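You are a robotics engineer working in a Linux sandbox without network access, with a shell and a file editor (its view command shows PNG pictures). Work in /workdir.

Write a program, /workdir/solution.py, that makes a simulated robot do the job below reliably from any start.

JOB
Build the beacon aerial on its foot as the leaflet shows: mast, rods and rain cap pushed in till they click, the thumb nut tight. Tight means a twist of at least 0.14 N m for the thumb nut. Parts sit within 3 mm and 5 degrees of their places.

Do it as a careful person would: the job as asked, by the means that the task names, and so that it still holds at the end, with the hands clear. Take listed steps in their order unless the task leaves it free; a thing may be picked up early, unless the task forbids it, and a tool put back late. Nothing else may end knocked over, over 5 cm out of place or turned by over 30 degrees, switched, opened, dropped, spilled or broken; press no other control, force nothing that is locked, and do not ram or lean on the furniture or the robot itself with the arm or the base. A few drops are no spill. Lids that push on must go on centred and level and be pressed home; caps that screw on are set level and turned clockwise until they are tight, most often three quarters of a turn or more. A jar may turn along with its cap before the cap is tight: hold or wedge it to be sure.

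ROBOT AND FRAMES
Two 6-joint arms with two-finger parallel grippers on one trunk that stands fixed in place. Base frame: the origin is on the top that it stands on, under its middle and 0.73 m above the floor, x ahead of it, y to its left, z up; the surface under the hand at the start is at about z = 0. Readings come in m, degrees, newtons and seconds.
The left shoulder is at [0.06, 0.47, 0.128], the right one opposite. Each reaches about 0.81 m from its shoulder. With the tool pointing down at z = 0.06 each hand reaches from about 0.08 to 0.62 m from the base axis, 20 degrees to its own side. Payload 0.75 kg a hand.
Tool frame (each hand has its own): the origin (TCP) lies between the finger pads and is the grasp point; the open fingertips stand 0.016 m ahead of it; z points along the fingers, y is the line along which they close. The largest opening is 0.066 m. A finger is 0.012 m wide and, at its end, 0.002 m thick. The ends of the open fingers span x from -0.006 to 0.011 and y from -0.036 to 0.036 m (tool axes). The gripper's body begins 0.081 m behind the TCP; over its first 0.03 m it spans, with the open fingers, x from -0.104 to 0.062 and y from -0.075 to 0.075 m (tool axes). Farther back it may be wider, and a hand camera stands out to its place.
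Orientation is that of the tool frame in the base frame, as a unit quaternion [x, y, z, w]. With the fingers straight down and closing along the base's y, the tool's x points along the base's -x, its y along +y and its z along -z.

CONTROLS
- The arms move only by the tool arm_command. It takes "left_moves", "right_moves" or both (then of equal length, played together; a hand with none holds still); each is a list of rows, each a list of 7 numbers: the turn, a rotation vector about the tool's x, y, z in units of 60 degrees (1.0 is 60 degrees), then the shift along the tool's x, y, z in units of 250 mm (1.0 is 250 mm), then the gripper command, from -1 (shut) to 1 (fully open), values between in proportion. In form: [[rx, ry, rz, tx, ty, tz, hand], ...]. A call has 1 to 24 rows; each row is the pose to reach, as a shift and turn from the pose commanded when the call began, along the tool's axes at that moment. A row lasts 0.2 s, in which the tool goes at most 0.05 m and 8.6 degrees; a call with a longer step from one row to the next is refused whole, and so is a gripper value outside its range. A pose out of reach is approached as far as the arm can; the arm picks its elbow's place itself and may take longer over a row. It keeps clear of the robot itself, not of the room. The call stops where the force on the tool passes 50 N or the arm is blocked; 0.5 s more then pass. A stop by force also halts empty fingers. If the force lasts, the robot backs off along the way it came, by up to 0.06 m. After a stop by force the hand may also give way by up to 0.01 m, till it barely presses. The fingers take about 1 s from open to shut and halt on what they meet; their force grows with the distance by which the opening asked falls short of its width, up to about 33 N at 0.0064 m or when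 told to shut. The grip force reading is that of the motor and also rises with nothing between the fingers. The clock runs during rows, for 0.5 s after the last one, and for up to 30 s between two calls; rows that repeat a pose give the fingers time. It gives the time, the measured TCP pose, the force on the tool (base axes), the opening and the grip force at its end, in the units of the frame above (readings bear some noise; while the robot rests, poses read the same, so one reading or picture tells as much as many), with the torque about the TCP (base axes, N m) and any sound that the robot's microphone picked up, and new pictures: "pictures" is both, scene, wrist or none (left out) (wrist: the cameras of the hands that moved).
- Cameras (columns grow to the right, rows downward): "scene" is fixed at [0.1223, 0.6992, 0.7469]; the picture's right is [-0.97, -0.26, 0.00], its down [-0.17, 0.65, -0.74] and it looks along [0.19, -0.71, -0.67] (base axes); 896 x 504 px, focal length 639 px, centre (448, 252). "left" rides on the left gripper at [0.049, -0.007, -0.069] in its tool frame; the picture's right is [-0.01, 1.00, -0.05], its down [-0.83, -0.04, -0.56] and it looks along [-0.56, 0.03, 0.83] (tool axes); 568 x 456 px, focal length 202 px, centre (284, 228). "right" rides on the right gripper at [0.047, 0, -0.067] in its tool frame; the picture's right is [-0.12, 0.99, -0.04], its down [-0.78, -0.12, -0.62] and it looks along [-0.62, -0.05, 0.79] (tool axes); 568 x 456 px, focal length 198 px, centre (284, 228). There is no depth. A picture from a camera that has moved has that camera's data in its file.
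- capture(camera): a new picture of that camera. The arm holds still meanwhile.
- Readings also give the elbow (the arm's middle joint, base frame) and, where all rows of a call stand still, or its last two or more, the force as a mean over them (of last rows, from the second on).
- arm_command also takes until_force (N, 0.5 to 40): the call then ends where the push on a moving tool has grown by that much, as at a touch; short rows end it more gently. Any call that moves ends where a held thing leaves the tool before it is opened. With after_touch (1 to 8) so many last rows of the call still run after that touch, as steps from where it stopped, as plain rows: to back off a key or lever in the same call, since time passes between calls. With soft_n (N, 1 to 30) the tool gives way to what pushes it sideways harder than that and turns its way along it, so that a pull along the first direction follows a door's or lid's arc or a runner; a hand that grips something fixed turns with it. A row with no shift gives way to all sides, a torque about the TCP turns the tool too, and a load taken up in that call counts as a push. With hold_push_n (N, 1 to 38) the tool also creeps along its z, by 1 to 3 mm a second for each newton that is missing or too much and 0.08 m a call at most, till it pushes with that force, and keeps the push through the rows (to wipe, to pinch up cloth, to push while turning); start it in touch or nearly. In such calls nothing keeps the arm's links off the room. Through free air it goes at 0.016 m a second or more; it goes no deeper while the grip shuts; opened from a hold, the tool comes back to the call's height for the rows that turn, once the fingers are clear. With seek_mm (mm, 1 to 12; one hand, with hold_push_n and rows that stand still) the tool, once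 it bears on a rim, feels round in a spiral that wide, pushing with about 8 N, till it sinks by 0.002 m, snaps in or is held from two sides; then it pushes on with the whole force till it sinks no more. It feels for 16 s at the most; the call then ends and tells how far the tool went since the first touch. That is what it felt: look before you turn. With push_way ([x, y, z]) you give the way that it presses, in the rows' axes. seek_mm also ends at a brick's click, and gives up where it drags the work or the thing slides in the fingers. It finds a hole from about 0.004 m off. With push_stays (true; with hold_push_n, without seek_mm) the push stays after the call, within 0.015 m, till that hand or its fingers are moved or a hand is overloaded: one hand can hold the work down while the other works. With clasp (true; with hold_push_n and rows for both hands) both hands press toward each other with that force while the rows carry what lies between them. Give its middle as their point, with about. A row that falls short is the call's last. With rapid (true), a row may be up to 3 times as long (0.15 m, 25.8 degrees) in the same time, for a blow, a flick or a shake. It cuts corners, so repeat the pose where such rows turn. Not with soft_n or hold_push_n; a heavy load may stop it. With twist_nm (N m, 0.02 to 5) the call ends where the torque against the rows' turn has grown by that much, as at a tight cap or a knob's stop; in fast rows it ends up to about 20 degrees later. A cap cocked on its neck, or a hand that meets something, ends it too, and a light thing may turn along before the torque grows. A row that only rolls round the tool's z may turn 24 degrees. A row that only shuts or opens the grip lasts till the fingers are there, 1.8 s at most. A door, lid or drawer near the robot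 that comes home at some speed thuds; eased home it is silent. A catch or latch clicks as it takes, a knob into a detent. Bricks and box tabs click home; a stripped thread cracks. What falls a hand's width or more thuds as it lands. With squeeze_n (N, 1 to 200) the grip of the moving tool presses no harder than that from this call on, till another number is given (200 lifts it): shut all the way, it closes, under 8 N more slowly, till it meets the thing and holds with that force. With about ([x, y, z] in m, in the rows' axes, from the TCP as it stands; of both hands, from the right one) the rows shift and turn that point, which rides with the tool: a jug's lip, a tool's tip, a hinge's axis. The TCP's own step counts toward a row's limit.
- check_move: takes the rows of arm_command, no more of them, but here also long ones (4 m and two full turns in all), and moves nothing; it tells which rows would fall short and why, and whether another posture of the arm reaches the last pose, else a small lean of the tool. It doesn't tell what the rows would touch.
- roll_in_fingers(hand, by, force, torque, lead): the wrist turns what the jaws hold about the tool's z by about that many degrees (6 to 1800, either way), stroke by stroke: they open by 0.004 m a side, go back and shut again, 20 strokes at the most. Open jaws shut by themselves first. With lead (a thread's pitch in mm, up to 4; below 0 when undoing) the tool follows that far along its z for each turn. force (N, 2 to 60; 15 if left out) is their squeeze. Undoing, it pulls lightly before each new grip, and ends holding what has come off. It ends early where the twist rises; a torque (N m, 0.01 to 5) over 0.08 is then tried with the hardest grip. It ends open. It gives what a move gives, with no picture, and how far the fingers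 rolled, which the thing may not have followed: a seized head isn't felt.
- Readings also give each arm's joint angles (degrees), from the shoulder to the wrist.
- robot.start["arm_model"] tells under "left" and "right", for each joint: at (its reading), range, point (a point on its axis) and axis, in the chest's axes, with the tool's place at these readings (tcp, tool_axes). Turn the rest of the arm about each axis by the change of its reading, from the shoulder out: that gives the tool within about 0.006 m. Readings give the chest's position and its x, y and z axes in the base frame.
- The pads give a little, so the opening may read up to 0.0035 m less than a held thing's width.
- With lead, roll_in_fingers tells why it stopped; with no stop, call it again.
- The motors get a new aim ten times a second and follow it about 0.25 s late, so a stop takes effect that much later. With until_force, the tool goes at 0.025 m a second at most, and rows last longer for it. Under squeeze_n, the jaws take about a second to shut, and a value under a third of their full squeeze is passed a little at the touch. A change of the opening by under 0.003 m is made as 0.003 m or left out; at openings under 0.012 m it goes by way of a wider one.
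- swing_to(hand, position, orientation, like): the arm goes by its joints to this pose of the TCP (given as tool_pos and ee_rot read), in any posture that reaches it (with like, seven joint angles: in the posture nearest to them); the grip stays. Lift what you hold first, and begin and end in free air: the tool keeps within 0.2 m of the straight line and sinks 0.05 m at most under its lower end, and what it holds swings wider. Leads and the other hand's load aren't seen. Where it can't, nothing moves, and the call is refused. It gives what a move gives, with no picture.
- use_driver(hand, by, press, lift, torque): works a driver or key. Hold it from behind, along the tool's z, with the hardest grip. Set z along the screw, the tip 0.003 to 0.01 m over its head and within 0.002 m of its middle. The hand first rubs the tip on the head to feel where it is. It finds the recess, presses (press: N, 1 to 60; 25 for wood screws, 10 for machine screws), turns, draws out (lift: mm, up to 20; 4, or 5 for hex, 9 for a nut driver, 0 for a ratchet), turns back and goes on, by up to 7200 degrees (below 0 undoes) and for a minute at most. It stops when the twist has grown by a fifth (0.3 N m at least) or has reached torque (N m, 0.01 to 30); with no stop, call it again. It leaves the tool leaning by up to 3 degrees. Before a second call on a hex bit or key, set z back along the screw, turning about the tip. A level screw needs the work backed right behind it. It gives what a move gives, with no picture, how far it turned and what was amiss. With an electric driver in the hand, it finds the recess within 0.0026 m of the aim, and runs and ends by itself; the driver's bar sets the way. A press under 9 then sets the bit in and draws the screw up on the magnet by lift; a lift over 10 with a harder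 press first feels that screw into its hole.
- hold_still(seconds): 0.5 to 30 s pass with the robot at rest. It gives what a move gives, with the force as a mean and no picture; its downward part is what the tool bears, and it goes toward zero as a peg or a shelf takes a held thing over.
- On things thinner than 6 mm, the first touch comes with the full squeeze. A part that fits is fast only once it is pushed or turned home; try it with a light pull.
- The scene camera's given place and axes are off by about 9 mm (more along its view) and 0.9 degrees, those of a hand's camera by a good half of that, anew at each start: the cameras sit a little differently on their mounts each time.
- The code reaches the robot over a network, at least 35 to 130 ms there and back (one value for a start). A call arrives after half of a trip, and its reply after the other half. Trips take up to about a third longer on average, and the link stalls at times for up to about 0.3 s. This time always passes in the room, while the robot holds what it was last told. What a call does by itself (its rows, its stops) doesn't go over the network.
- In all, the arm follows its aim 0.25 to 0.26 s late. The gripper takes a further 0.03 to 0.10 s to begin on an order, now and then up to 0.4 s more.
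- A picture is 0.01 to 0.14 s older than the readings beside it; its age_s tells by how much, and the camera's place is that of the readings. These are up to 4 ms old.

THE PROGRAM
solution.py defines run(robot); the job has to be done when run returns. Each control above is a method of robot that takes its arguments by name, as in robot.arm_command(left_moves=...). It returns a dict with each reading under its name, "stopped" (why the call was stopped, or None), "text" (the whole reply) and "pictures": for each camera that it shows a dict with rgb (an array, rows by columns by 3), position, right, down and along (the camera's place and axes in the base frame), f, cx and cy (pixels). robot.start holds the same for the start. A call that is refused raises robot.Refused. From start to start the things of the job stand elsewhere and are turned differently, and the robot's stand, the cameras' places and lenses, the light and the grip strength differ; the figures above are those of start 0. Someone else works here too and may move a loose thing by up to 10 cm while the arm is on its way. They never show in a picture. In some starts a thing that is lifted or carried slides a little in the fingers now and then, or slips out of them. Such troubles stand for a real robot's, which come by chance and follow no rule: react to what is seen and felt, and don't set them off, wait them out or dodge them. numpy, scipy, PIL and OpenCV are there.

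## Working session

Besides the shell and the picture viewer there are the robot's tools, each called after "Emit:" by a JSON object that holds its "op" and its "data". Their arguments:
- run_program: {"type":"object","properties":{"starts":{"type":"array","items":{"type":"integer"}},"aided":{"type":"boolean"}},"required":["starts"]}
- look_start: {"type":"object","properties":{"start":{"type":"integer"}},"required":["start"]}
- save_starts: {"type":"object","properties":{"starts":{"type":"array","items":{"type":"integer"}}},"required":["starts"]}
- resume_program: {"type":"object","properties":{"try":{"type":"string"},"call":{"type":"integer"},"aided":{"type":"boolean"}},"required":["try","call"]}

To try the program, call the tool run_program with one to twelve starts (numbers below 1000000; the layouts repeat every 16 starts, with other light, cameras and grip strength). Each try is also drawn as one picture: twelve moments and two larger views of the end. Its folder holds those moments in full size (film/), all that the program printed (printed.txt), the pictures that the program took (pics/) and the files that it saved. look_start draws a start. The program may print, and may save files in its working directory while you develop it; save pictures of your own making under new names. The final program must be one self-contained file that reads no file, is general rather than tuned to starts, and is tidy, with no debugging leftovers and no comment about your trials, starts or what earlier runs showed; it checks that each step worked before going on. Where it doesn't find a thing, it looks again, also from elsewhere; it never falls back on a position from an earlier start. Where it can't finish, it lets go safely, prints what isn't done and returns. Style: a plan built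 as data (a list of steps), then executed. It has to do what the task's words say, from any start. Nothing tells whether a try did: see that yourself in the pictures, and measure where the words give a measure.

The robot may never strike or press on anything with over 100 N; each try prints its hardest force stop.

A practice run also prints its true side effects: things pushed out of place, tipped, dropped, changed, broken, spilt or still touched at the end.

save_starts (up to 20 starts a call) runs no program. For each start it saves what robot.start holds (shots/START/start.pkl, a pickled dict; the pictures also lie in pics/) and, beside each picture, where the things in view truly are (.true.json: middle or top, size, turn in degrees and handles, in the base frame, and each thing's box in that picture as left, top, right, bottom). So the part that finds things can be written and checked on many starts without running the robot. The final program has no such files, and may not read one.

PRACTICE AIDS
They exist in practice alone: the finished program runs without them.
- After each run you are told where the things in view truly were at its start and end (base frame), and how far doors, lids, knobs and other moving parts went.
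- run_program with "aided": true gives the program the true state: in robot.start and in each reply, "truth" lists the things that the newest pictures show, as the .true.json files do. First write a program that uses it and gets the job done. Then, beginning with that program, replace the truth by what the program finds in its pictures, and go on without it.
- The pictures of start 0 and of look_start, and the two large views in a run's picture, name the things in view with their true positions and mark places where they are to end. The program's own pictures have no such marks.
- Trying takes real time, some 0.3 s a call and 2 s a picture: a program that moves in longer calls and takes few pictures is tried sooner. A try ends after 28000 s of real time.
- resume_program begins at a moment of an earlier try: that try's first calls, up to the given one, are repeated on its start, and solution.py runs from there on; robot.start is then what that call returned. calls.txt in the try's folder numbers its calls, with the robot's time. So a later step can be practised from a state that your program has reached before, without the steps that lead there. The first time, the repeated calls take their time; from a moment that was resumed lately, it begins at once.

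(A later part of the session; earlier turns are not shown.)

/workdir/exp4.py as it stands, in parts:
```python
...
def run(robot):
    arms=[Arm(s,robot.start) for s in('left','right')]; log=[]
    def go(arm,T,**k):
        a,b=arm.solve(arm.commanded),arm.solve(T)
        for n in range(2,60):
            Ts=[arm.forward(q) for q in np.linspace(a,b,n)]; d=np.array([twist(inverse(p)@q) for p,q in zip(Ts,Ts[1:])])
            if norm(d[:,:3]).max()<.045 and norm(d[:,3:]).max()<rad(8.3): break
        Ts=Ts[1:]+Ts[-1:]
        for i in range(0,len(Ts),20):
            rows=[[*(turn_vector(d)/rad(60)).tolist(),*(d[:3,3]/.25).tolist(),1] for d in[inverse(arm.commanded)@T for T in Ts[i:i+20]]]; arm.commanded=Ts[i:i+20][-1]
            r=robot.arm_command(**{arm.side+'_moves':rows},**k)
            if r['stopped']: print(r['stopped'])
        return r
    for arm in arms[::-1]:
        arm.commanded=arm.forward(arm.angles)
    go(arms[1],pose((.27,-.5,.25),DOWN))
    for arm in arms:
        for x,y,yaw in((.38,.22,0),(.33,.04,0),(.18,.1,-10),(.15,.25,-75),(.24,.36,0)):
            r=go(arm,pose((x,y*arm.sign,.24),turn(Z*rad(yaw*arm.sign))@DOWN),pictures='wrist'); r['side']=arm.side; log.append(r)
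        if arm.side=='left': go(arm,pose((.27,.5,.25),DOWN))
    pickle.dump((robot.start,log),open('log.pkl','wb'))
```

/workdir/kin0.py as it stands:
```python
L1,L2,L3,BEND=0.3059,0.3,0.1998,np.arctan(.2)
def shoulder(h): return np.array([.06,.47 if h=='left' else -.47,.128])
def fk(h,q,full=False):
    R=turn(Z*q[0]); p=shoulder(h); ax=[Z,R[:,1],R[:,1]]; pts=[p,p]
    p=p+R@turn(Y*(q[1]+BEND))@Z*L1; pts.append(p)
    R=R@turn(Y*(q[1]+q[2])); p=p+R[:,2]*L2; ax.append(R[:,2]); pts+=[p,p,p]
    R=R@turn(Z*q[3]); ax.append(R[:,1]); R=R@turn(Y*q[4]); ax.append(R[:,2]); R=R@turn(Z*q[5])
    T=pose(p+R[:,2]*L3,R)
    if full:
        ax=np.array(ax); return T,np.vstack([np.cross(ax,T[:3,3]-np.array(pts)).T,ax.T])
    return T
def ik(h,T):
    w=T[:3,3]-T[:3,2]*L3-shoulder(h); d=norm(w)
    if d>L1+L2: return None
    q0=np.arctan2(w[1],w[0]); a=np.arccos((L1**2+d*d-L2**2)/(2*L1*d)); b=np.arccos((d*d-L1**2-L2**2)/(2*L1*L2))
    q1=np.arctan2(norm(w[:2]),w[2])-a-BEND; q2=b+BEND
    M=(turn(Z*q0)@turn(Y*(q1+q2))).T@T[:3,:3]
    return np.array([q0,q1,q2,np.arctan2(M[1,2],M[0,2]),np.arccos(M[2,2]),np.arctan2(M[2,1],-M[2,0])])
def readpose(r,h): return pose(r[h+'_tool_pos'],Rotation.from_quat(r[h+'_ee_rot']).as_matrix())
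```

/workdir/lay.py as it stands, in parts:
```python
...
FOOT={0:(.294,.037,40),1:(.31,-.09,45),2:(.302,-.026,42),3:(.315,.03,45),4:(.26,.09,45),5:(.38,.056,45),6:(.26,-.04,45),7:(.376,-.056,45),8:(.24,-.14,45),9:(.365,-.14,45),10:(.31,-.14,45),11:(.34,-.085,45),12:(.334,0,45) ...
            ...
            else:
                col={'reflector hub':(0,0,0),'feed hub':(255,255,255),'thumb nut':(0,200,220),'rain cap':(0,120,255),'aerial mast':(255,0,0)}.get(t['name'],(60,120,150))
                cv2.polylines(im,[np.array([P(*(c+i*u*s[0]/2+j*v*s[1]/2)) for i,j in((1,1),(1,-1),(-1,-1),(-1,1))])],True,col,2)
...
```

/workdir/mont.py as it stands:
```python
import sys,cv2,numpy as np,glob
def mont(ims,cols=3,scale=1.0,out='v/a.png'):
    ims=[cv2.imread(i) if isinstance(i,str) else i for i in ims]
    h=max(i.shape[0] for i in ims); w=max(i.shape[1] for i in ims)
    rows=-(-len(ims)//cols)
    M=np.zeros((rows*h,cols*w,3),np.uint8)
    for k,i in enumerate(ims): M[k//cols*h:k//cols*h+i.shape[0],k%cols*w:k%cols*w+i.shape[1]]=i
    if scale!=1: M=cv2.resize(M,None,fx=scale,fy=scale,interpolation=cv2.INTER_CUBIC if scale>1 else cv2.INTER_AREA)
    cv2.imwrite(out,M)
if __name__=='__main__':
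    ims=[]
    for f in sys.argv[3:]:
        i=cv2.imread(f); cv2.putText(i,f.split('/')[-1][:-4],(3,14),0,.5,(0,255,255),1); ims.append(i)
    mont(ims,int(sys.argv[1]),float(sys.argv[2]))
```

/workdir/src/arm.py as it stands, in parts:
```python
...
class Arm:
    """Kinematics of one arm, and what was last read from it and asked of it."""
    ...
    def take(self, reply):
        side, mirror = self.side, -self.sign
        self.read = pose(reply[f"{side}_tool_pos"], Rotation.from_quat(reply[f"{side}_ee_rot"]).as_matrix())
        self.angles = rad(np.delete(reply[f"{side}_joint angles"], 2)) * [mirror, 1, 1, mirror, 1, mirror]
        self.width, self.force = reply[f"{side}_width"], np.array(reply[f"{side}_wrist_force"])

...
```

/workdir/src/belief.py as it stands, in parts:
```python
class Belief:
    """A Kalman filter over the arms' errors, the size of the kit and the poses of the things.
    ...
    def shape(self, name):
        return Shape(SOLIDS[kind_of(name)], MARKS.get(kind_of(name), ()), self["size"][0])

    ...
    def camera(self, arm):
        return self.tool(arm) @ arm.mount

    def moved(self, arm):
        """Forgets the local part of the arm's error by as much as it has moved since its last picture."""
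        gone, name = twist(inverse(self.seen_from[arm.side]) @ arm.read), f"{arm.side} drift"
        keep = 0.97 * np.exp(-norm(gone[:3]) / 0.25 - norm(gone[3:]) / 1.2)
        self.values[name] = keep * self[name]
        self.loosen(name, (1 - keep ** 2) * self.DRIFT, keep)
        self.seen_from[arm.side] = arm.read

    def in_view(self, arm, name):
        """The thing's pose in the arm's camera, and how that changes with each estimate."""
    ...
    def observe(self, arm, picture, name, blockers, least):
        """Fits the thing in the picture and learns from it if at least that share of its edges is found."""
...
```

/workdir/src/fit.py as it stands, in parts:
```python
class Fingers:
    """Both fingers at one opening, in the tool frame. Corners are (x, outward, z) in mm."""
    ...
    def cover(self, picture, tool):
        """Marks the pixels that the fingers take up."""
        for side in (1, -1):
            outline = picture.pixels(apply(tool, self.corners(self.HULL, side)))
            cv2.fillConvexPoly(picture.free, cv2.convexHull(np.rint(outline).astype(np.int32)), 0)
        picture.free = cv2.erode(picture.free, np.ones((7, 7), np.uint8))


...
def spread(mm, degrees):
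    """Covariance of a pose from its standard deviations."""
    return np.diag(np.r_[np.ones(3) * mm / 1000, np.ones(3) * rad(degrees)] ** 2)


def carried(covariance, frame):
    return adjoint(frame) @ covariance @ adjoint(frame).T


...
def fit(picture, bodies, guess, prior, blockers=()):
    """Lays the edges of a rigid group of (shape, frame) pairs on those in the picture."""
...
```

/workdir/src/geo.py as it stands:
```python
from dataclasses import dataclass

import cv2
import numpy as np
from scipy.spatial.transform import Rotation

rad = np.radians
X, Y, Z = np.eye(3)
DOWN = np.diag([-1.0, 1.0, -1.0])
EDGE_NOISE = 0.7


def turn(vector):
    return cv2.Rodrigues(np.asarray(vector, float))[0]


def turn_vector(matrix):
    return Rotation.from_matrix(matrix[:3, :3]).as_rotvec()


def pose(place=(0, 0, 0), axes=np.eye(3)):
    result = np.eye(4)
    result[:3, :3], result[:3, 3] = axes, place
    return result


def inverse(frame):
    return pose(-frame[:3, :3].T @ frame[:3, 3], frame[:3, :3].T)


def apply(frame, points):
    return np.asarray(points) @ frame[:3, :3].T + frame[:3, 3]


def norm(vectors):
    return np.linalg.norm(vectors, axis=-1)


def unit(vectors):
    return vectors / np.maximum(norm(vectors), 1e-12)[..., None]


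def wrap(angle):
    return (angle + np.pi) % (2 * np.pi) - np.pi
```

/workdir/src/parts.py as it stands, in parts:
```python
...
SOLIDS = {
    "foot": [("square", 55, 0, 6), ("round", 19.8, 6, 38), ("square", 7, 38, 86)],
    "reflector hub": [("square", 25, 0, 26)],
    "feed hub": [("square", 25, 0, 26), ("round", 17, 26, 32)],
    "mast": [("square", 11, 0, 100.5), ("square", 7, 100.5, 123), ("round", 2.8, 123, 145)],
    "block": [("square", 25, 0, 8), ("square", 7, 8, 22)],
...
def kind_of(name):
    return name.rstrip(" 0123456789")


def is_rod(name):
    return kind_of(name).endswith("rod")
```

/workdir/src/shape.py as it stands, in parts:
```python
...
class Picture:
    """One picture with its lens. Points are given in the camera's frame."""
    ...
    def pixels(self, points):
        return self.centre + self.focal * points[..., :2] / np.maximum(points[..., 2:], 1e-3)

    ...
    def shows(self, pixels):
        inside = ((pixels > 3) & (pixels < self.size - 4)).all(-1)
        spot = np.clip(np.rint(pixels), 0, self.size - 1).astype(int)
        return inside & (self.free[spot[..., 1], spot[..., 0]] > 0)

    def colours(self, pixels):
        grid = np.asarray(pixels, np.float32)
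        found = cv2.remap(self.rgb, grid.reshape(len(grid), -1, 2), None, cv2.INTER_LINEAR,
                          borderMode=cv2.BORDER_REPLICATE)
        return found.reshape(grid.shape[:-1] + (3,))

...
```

```bash
cd /workdir
cat > sv.py <<'E'
exec(open('dev.py').read())
from lay import FOOT
SC=[.985,.995,.983,.935,.964,.985,.958,.935,.958,.946,.973,.952,.997,.954,.964,.935]
def load(k): return pickle.load(open(f'runs/00{7 if k<8 else 8}_start{k}/log.pkl','rb'))
def truths(replies):
    out=[]
    for r in replies:
        for t in r['truth']:
            if not any(o['name']==t['name'] and norm(np.subtract(o['centre'],t['centre']))<.01 for o in out): out.append(t)
    return out
def true_poses(L):
    z0=np.median([t['foot_top_z'][0] for t in L if 'hub' in t['name'] or 'rack' in t['name'] or 'cap' in t['name'] or 'nut' in t['name']]); P={}; n={}
    for t in L:
        name={'aerial mast':'mast','mast block':'block'}.get(t['name'],t['name']); c=np.array(t['centre'])-Z*z0
        if name.endswith('rod'):
            n[name]=n.get(name,0)+1; a=rad(t['yaw']+90); el=rad(90-t['tilt']); R=turn(Z*a)@turn(Y*(np.pi/2-abs(el))); P[f'{name} {n[name]}']=pose(c-R[:,2]*t['size'][2]/2,R)
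        else: P[name]=pose((*c[:2],t['foot_top_z'][0]-z0 if name=='mast' else 0),turn(Z*rad(t['yaw'])))
    return P,z0
E
cat > an14.py <<'E'
exec(open('sv.py').read())
import time
ALL=[]
for k in range(16):
    start,log=load(k); arms={s:Arm(s,start) for s in('left','right')}; B=Belief(arms.values()); P,z0=true_poses(truths([start]+log)); t0=time.time()
    for s,arm in arms.items():
        fs=[fit(Picture(r['pictures'][s]),[(Fingers(r[s+'_width']),np.eye(4))],inverse(arm.mount),carried(spread(4,.33),arm.mount)) for r in [start]+[r for r in log if r['side']==s]]
        ms=np.array([inverse(f.frame)[:3,3]*1e3 for f in fs]); arm.mount=inverse(max(fs,key=lambda f:f.share).frame)
        if k<3: print(np.array([f.share for f in fs]),ms.std(0))
    names=[n for n in P if kind_of(n) in SOLIDS]
    for n in names: B.put(n,P[n],spread(1,.7) if is_rod(n) else spread(np.array([.7,.7,.1]),np.array([.1,.1,1])+(n=='mast')))
    B.put('foot',pose((*FOOT[k][:2],0),turn(Z*rad(45))),spread(np.array([20,20,.1]),np.array([.1,.1,8])))
    sh={}
    for rep in range(2):
      for r in log:
        arm=arms[r['side']]; arm.take(r); B.moved(arm); p=Picture(r['pictures'][arm.side]); Fingers(arm.width).cover(p,inverse(arm.mount))
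        for n in sorted(names,key=lambda n:('hub' not in n and 'cap' not in n))+['foot']:
            bl=[(B.shape(o),B.in_view(arm,o)[0]) for o in('mast','foot') if o!=n]
            f=B.observe(arm,p,n,bl,.5)
            if rep and f.count>=15: sh.setdefault(kind_of(n),[]).append(f.share*(1 if f.good else -1)); ALL.append(dict(k=k,i=[id(x) for x in log].index(id(r)),n=n,frame=f.frame,good=f.good,share=f.share,cam=B.camera(arm),mount=arm.mount,s=B['size'][0]))
    F=B['foot']; print(k,'s %.3f/%.3f z0 %.1f'%(B['size'][0],SC[k],z0*1e3),B['left'][8].round(4),B['right'][8].round(4),'foot',F[:2,3].round(4).tolist(),np.degrees(turn_vector(F)[2]).round(1),' '.join('%s %.2f(%d/%d)'%(n[:3]+n[-3:],np.mean(np.abs(v)),sum(x>0 for x in v),len(v)) for n,v in sorted(sh.items())))
pickle.dump(ALL,open('sv.pkl','wb'))
E
python3 an14.py
```

```text
[0.96 0.97 0.99 0.95 0.97 0.99] [0.04 0.11 0.11]
[1.   0.99 1.   1.   0.97 1.  ] [0.03 0.05 0.03]
0 s 0.986/0.985 z0 0.0 -0.0009 0.0003 foot [0.2918, 0.0371] 40.1 bloock 0.71(4/5) diprod 0.63(20/25) feehub 0.55(5/8) foooot 0.57(6/10) masast 0.66(5/6) raicap 0.64(4/4) refhub 0.56(2/4) refrod 0.56(17/24) thunut 0.70(5/6)
[0.98 1.   1.   0.97 0.98 0.99] [0.02 0.11 0.05]
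[0.98 0.98 0.96 0.99 0.98 0.97] [0.04 0.07 0.06]
1 s 0.942/0.995 z0 -2.0 0.003 0.0027 foot [0.315, -0.0877] 38.0 bloock 0.76(6/6) diprod 0.72(20/20) feehub 0.56(5/6) foooot 0.49(3/10) masast 0.69(5/5) raicap 0.77(5/5) refhub 0.77(4/4) refrod 0.69(24/24) thunut 0.78(6/6)
[0.98 0.99 1.   0.99 0.98 0.97] [0.03 0.22 0.02]
[1.   1.   1.   1.   0.96 1.  ] [0.03 0.17 0.02]
2 s 0.961/0.983 z0 -9.0 0.0094 -0.019 foot [0.2977, -0.0163] 43.2 bloock 0.33(0/1) diprod 0.52(13/24) feehub 0.52(4/6) foooot 0.25(1/10) masast 0.55(5/8) raicap 0.35(0/3) refhub 0.80(2/2) refrod 0.46(13/27) thunut 0.60(1/2)
3 s 0.939/0.935 z0 -7.0 0.0099 0.0055 foot [0.2978, 0.0196] 40.7 bloock 0.86(6/6) diprod 0.81(23/23) feehub 0.76(9/9) foooot 0.87(10/10) masast 0.79(6/6) raicap 0.70(7/7) refhub 0.90(5/5) refrod 0.59(23/27) thunut 0.80(5/5)
4 s 0.965/0.964 z0 -6.0 0.0056 0.0072 foot [0.2912, 0.1055] 38.1 bloock 0.94(8/8) diprod 0.85(31/31) feehub 0.83(8/8) foooot 0.90(10/10) masast 0.82(8/8) raicap 0.71(8/8) refhub 0.95(6/6) refrod 0.61(23/28) thunut 0.92(8/8)
5 s 0.984/0.985 z0 -4.0 0.0047 0.0038 foot [0.3746, 0.0387] 44.4 bloock 0.90(4/4) diprod 0.45(9/23) feehub 0.39(2/5) foooot 0.53(5/8) masast 0.47(4/8) raicap 0.69(2/3) refhub 0.85(4/4) refrod 0.51(12/20) thunut 0.76(4/4)
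6 s 0.886/0.958 z0 -8.0 -0.0027 -0.014 foot [0.2981, -0.0498] 42.0 bloock 0.53(2/3) diprod 0.58(12/19) feehub 0.50(2/7) foooot 0.27(1/10) masast 0.49(2/6) refhub 0.57(3/6) refrod 0.50(9/24)
7 s 0.933/0.935 z0 0.0 0.0003 -0.0057 foot [0.3505, -0.0091] 50.1 bloock 0.92(6/6) diprod 0.76(20/22) feehub 0.68(6/6) foooot 0.86(10/10) masast 0.84(6/6) raicap 0.70(6/6) refhub 0.88(8/8) refrod 0.61(24/26) thunut 0.86(9/9)
8 s 0.956/0.958 z0 -9.0 0.0101 0.0083 foot [0.2376, -0.1188] 43.5 bloock 0.93(6/6) diprod 0.81(14/14) feehub 0.81(4/4) foooot 0.93(8/8) masast 0.84(6/6) raicap 0.72(8/8) refhub 0.94(4/4) refrod 0.61(25/32) thunut 0.94(2/2)
9 s 0.939/0.946 z0 -1.0 -0.0013 0.0008 foot [0.3699, -0.1266] 43.6 bloock 0.85(6/6) diprod 0.80(21/21) feehub 0.66(7/7) foooot 0.77(7/7) masast 0.74(4/4) raicap 0.78(6/6) refhub 0.86(7/7) refrod 0.61(23/29) thunut 0.87(8/8)
10 s 0.981/0.973 z0 -8.0 -0.0003 0.0108 foot [0.3173, -0.1328] 40.9 bloock 0.66(4/5) diprod 0.69(23/27) feehub 0.79(8/8) foooot 0.36(1/9) masast 0.78(5/5) raicap 0.59(4/5) refhub 0.90(4/4) refrod 0.57(26/33) thunut 0.84(4/4)
11 s 0.966/0.952 z0 -1.0 -0.01 -0.0012 foot [0.312, -0.0862] 47.9 bloock 0.81(4/4) diprod 0.71(22/24) feehub 0.69(7/9) foooot 0.35(1/9) masast 0.73(4/4) raicap 0.60(3/3) refhub 0.80(6/7) refrod 0.58(19/26) thunut 0.70(4/5)
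12 s 0.984/0.997 z0 -6.0 -0.0008 -0.0019 foot [0.3454, -0.0124] 45.1 bloock 0.84(7/7) diprod 0.80(27/27) feehub 0.72(9/9) foooot 0.82(10/10) masast 0.82(7/7) raicap 0.75(5/5) refhub 0.95(8/8) refrod 0.53(18/32) thunut 0.88(9/9)
13 s 0.953/0.954 z0 -8.0 0.0033 0.0085 foot [0.299, -0.0021] 43.8 bloock 0.91(6/6) diprod 0.74(18/18) feehub 0.78(9/9) foooot 0.84(10/10) masast 0.76(5/5) raicap 0.63(4/6) refhub 0.88(7/7) refrod 0.55(22/32) thunut 0.74(4/4)
14 s 0.963/0.964 z0 -5.0 0.0065 0.0037 foot [0.2792, -0.0362] 49.8 bloock 0.93(6/6) diprod 0.86(29/29) feehub 0.85(6/6) foooot 0.93(10/10) masast 0.84(5/5) raicap 0.70(7/7) refhub 0.95(9/9) refrod 0.57(13/20) thunut 0.89(7/7)
15 s 0.930/0.935 z0 0.0 -0.0021 -0.0018 foot [0.3417, -0.0536] 50.8 bloock 0.87(5/5) diprod 0.77(31/31) feehub 0.80(7/7) foooot 0.90(10/10) masast 0.84(5/5) raicap 0.63(4/4) refhub 0.93(7/7) refrod 0.64(28/29) thunut 0.87(8/8)
```

```bash
cd /workdir && cat > an15.py <<'E'
exec(open('sv.py').read())
A=pickle.load(open('sv.pkl','rb'))
ring=lambda r,z:[(r*np.cos(a),r*np.sin(a),z) for a in np.arange(8)*np.pi/4]
S={'foot':[('plate',ring(38,6))],'reflector hub':[('rhub',ring(18,26))],'feed hub':[('fhub',[(x,y,26) for x in(19,-19) for y in(19,-19)])],'block':[('block',ring(19,8))],'mast':[('mast',[(0,0,z) for z in(30,50,70)])],'thumb nut':[('nut',ring(8,16))],'rain cap':[('cap',ring(10,26))],'dipole rod':[('red',[(0,0,z) for z in(20,30,60,90,130)])],'reflector rod':[('sleeve',[(0,0,z) for z in(20,27,34)]),('silver',[(0,0,z) for z in(70,90,110,160)])]}
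C={};logs={};tabs=[]
for a in A:
    if a['share']<(.6 if 'reflector rod' in a['n'] else .7): continue
    if a['k'] not in logs: logs={a['k']:load(a['k'])[1]}
    r=logs[a['k']][a['i']]
    if 'p' not in r:
        p=r['p']=Picture(r['pictures'][r['side']]); Fingers(.066).cover(p,inverse(a['mount']))
        g=np.stack(np.meshgrid(np.arange(.05,.5,.01),np.arange(-.35,.35,.01),0),-1).reshape(-1,3); px=p.pixels(apply(inverse(a['cam']),g)); r['tab']=np.median(p.colours(px[p.shows(px)]),0); tabs.append((a['k'],r['side'],r['tab']))
    p=r['p']
    for nm,pts in S[kind_of(a['n'])]:
        px=p.pixels(apply(a['frame'],np.array(pts)*a['s']/1000)); px=px[p.shows(px)]
        if len(px)>=3:
            c=np.log(np.median(p.colours(px),0)+4)-np.log(r['tab']+4); C.setdefault(nm,[]).append((c.max(),c[0]-c[1],c[1]-c[2]))
for nm,v in C.items():
    v=np.array(v); print('%7s %3d'%(nm,len(v)),*[np.percentile(v[:,j],[0,5,50,95,100]) for j in range(3)])
for k in range(16): print(k,*[np.median([t[2] for t in tabs if t[:2]==(k,s)] or [[0,0,0]],0).round() for s in('left','right')],end=' | ')
E
python3 an15.py; python3 mont.py 6 0.56 runs/007_start{0,1,2,3,4,6,7}/pics/004_left.png runs/008_start{8,9,10,11,12,13,14,15}/pics/004_left.png runs/00[78]_start{3,8,9}/pics/016_right.png
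```

```text
   mast  53 [-0.67 -0.59 -0.35 -0.17  0.22] [-0.11 -0.07  0.01  0.07  0.1 ] [-0.15 -0.1   0.02  0.15  0.21]
 sleeve 139 [-1.78 -1.41 -0.62 -0.2  -0.03] [-0.18 -0.14 -0.09  0.01  0.11] [-0.26 -0.22 -0.16 -0.04  0.03]
 silver 140 [-0.77 -0.48  0.13  0.51  0.6 ] [-0.17 -0.13 -0.08  0.01  0.11] [-0.23 -0.19 -0.12  0.02  0.15]
  plate  90 [-0.33 -0.26  0.01  0.23  0.32] [-0.21 -0.19 -0.13 -0.08 -0.06] [-0.27 -0.24 -0.19 -0.11 -0.09]
   rhub  76 [-1.24 -0.78 -0.47 -0.11  0.  ] [-0.19 -0.15 -0.09 -0.05 -0.04] [-0.28 -0.24 -0.17 -0.09 -0.06]
    red 203 [-0.51 -0.13  0.19  0.39  0.47] [0.24 0.49 0.67 0.85 0.95] [-0.33 -0.29 -0.06  0.2   0.28]
    nut  73 [-0.63 -0.44  0.19  0.56  0.64] [-0.13 -0.08  0.05  0.19  0.25] [-0.16  0.3   0.48  0.77  0.83]
  block  66 [-0.38 -0.31 -0.07  0.18  0.24] [0.01 0.04 0.09 0.15 0.21] [0.07 0.09 0.2  0.32 0.47]
    cap  35 [0.17 0.22 0.4  0.51 0.63] [0.21 0.24 0.35 0.43 0.49] [0.18 0.23 0.36 0.85 1.02]
   fhub  52 [0.29 0.43 0.64 0.8  0.84] [-0.18 -0.16 -0.12 -0.06 -0.05] [-0.28 -0.23 -0.13 -0.04 -0.02]
0 [203. 173. 152.] [194. 164. 137.] | 1 [172. 149. 118.] [171. 153. 125.] | 2 [155. 158. 120.] [203. 177. 129.] | 3 [143. 132. 118.] [174. 142. 118.] | 4 [179. 153. 134.] [191. 164. 155.] | 5 [118. 106.  96.] [137. 125. 111.] | 6 [160. 138. 129.] [164. 139. 134.] | 7 [152. 131. 102.] [154. 135. 104.] | 8 [148. 135. 111.] [125. 111.  98.] | 9 [148. 128. 107.] [148. 133. 117.] | 10 [151. 124. 124.] [142. 130. 118.] | 11 [157. 136. 106.] [144. 127.  94.] | 12 [155. 142. 115.] [165. 145. 106.] | 13 [158. 140. 113.] [158. 137. 122.] | 14 [151. 135. 126.] [150. 137. 116.] | 15 [118. 104.  89.] [119. 105.  93.] | [ WARN:0@0.007] global loadsave.cpp:275 findDecoder imread_('runs/007_start0/pics/004_left.png'): can't open/read file: check file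 path/integrity
[ WARN:0@0.007] global loadsave.cpp:275 findDecoder imread_('runs/007_start1/pics/004_left.png'): can't open/read file: check file path/integrity
[ WARN:0@0.007] global loadsave.cpp:275 findDecoder imread_('runs/007_start2/pics/004_left.png'): can't open/read file: check file path/integrity
[ WARN:0@0.007] global loadsave.cpp:275 findDecoder imread_('runs/007_start3/pics/004_left.png'): can't open/read file: check file path/integrity
[ WARN:0@0.014] global loadsave.cpp:275 findDecoder imread_('runs/007_start6/pics/004_left.png'): can't open/read file: check file path/integrity
[ WARN:0@0.014] global loadsave.cpp:275 findDecoder imread_('runs/007_start7/pics/004_left.png'): can't open/read file: check file path/integrity
[ WARN:0@0.014] global loadsave.cpp:275 findDecoder imread_('runs/008_start8/pics/004_left.png'): can't open/read file: check file path/integrity
[ WARN:0@0.014] global loadsave.cpp:275 findDecoder imread_('runs/008_start9/pics/004_left.png'): can't open/read file: check file path/integrity
[ WARN:0@0.014] global loadsave.cpp:275 findDecoder imread_('runs/008_start10/pics/004_left.png'): can't open/read file: check file path/integrity
[ WARN:0@0.014] global loadsave.cpp:275 findDecoder imread_('runs/008_start11/pics/004_left.png'): can't open/read file: check file path/integrity
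[ WARN:0@0.014] global loadsave.cpp:275 findDecoder imread_('runs/008_start12/pics/004_left.png'): can't open/read file: check file path/integrity
[ WARN:0@0.014] global loadsave.cpp:275 findDecoder imread_('runs/008_start13/pics/004_left.png'): can't open/read file: check file path/integrity
[ WARN:0@0.014] global loadsave.cpp:275 findDecoder imread_('runs/008_start14/pics/004_left.png'): can't open/read file: check file path/integrity
[ WARN:0@0.014] global loadsave.cpp:275 findDecoder imread_('runs/008_start15/pics/004_left.png'): can't open/read file: check file path/integrity
[ WARN:0@0.014] global loadsave.cpp:275 findDecoder imread_('runs/00[78]_start3/pics/016_right.png'): can't open/read file: check file path/integrity
[ WARN:0@0.014] global loadsave.cpp:275 findDecoder imread_('runs/00[78]_start8/pics/016_right.png'): can't open/read file: check file path/integrity
[ WARN:0@0.014] global loadsave.cpp:275 findDecoder imread_('runs/00[78]_start9/pics/016_right.png'): can't open/read file: check file path/integrity
Traceback (most recent call last):
  File "/workdir/mont.py", line 14, in <module>
    mont(ims,int(sys.argv[1]),float(sys.argv[2]))
    ~~~~^^^^^^^^^^^^^^^^^^^^^^^^^^^^^^^^^^^^^^^^^
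  File "/workdir/mont.py", line 4, in mont
    h=max(i.shape[0] for i in ims); w=max(i.shape[1] for i in ims)
  File "/workdir/mont.py", line 4, in <genexpr>
    h=max(i.shape[0] for i in ims); w=max(i.shape[1] for i in ims)
          ^^^^^^^
AttributeError: 'NoneType' object has no attribute 'shape'
```

View /workdir/v/a.png

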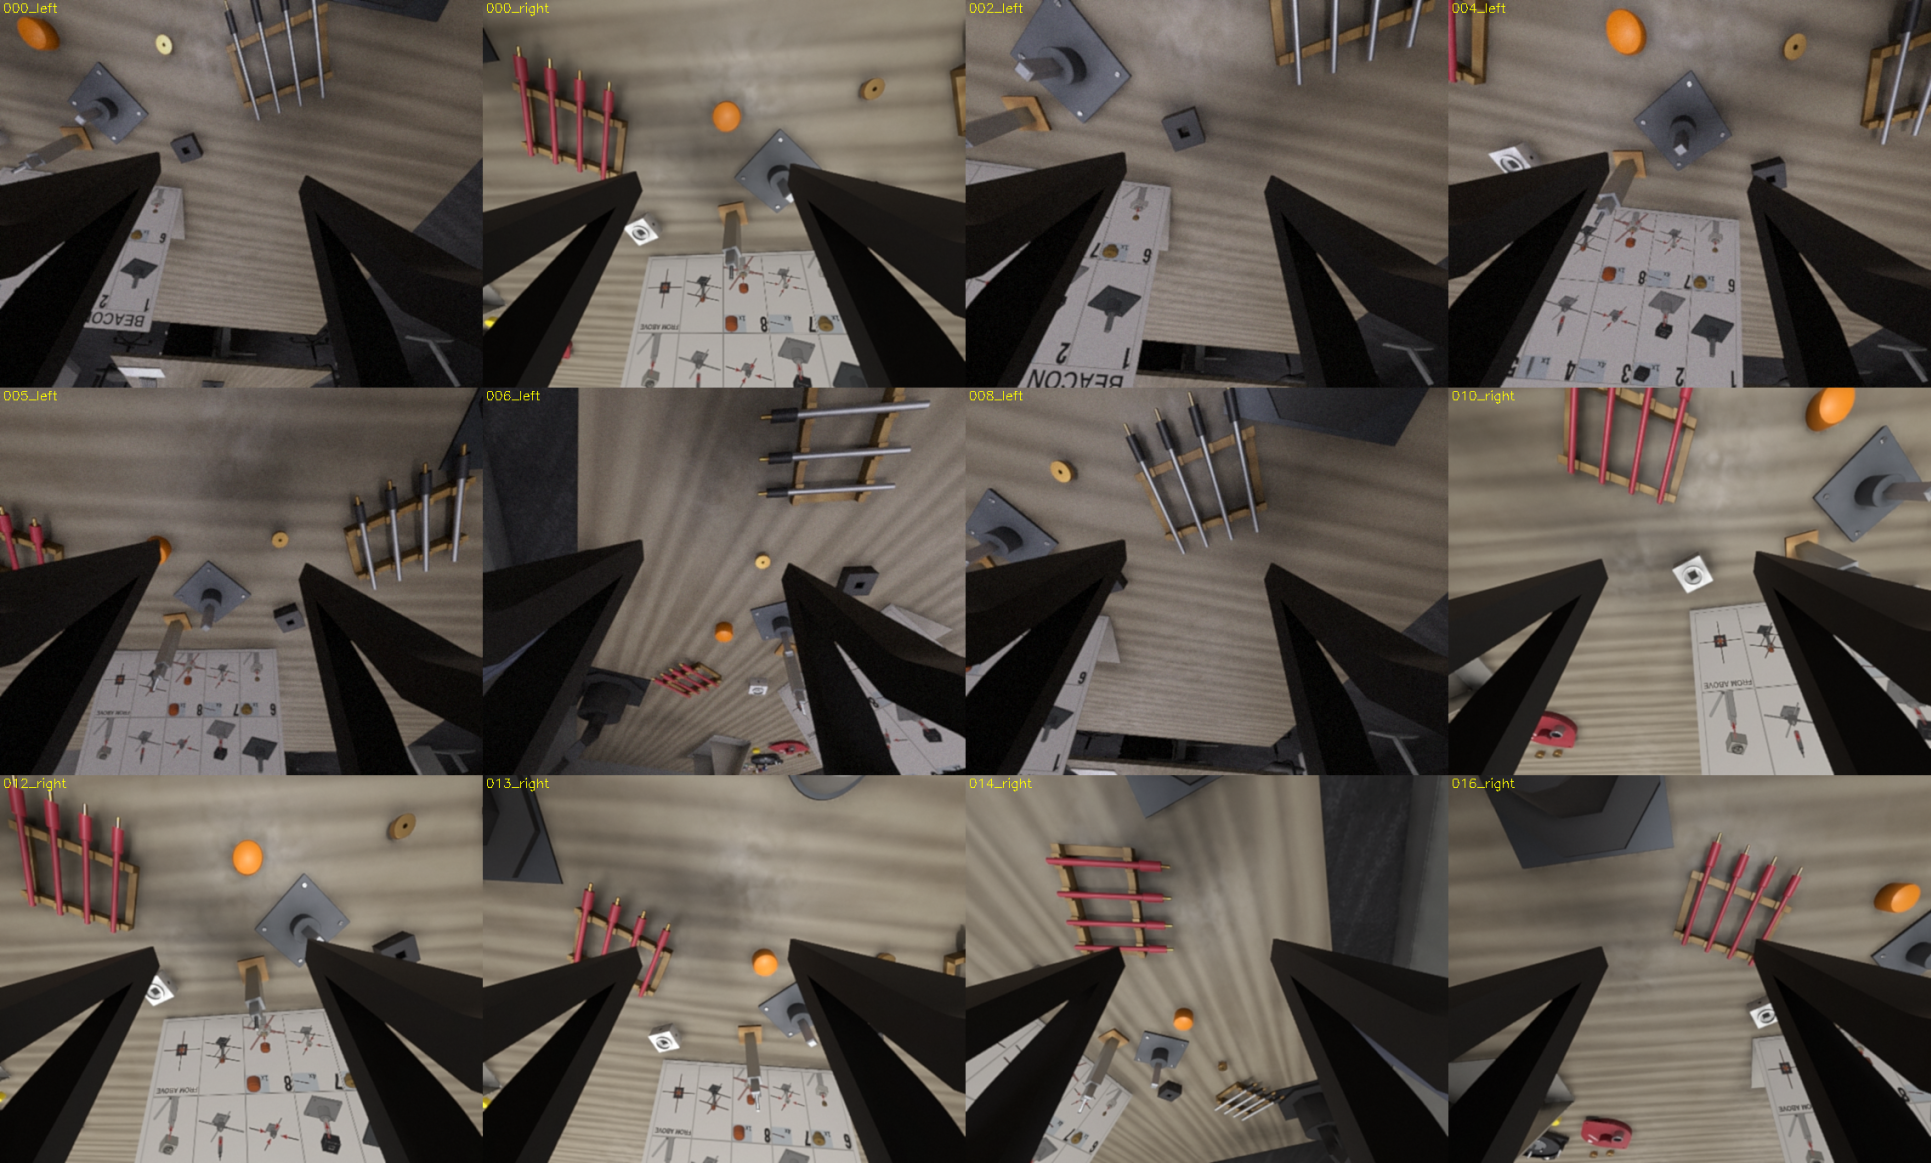

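```bash
cd /workdir && cat > an16.py <<'E'
exec(open('sv.py').read())
ims=[]
for k in range(16):
    start,log=load(k); r=log[[1,0,6,4][k%4]]; s=r['side']; p=Picture(r['pictures'][s]); arm=Arm(s,start); Fingers(.066).cover(p,inverse(arm.mount))
    g=np.stack(np.meshgrid(np.arange(.62,.1,-.002),np.arange(.45,-.35,-.002),.015,indexing='ij'),-1)[:,:,0]; px=p.pixels(apply(inverse(p.stated),g)); v=p.shows(px); c=p.colours(px)
    c=c/np.median(c[v],0)*130*v[...,None]; ims.append(np.clip(c,0,255).astype(np.uint8)[:,:,::-1])
mont(ims,4)
E
rm v/a.png; python3 an16.py
```

```text
(no output)
```

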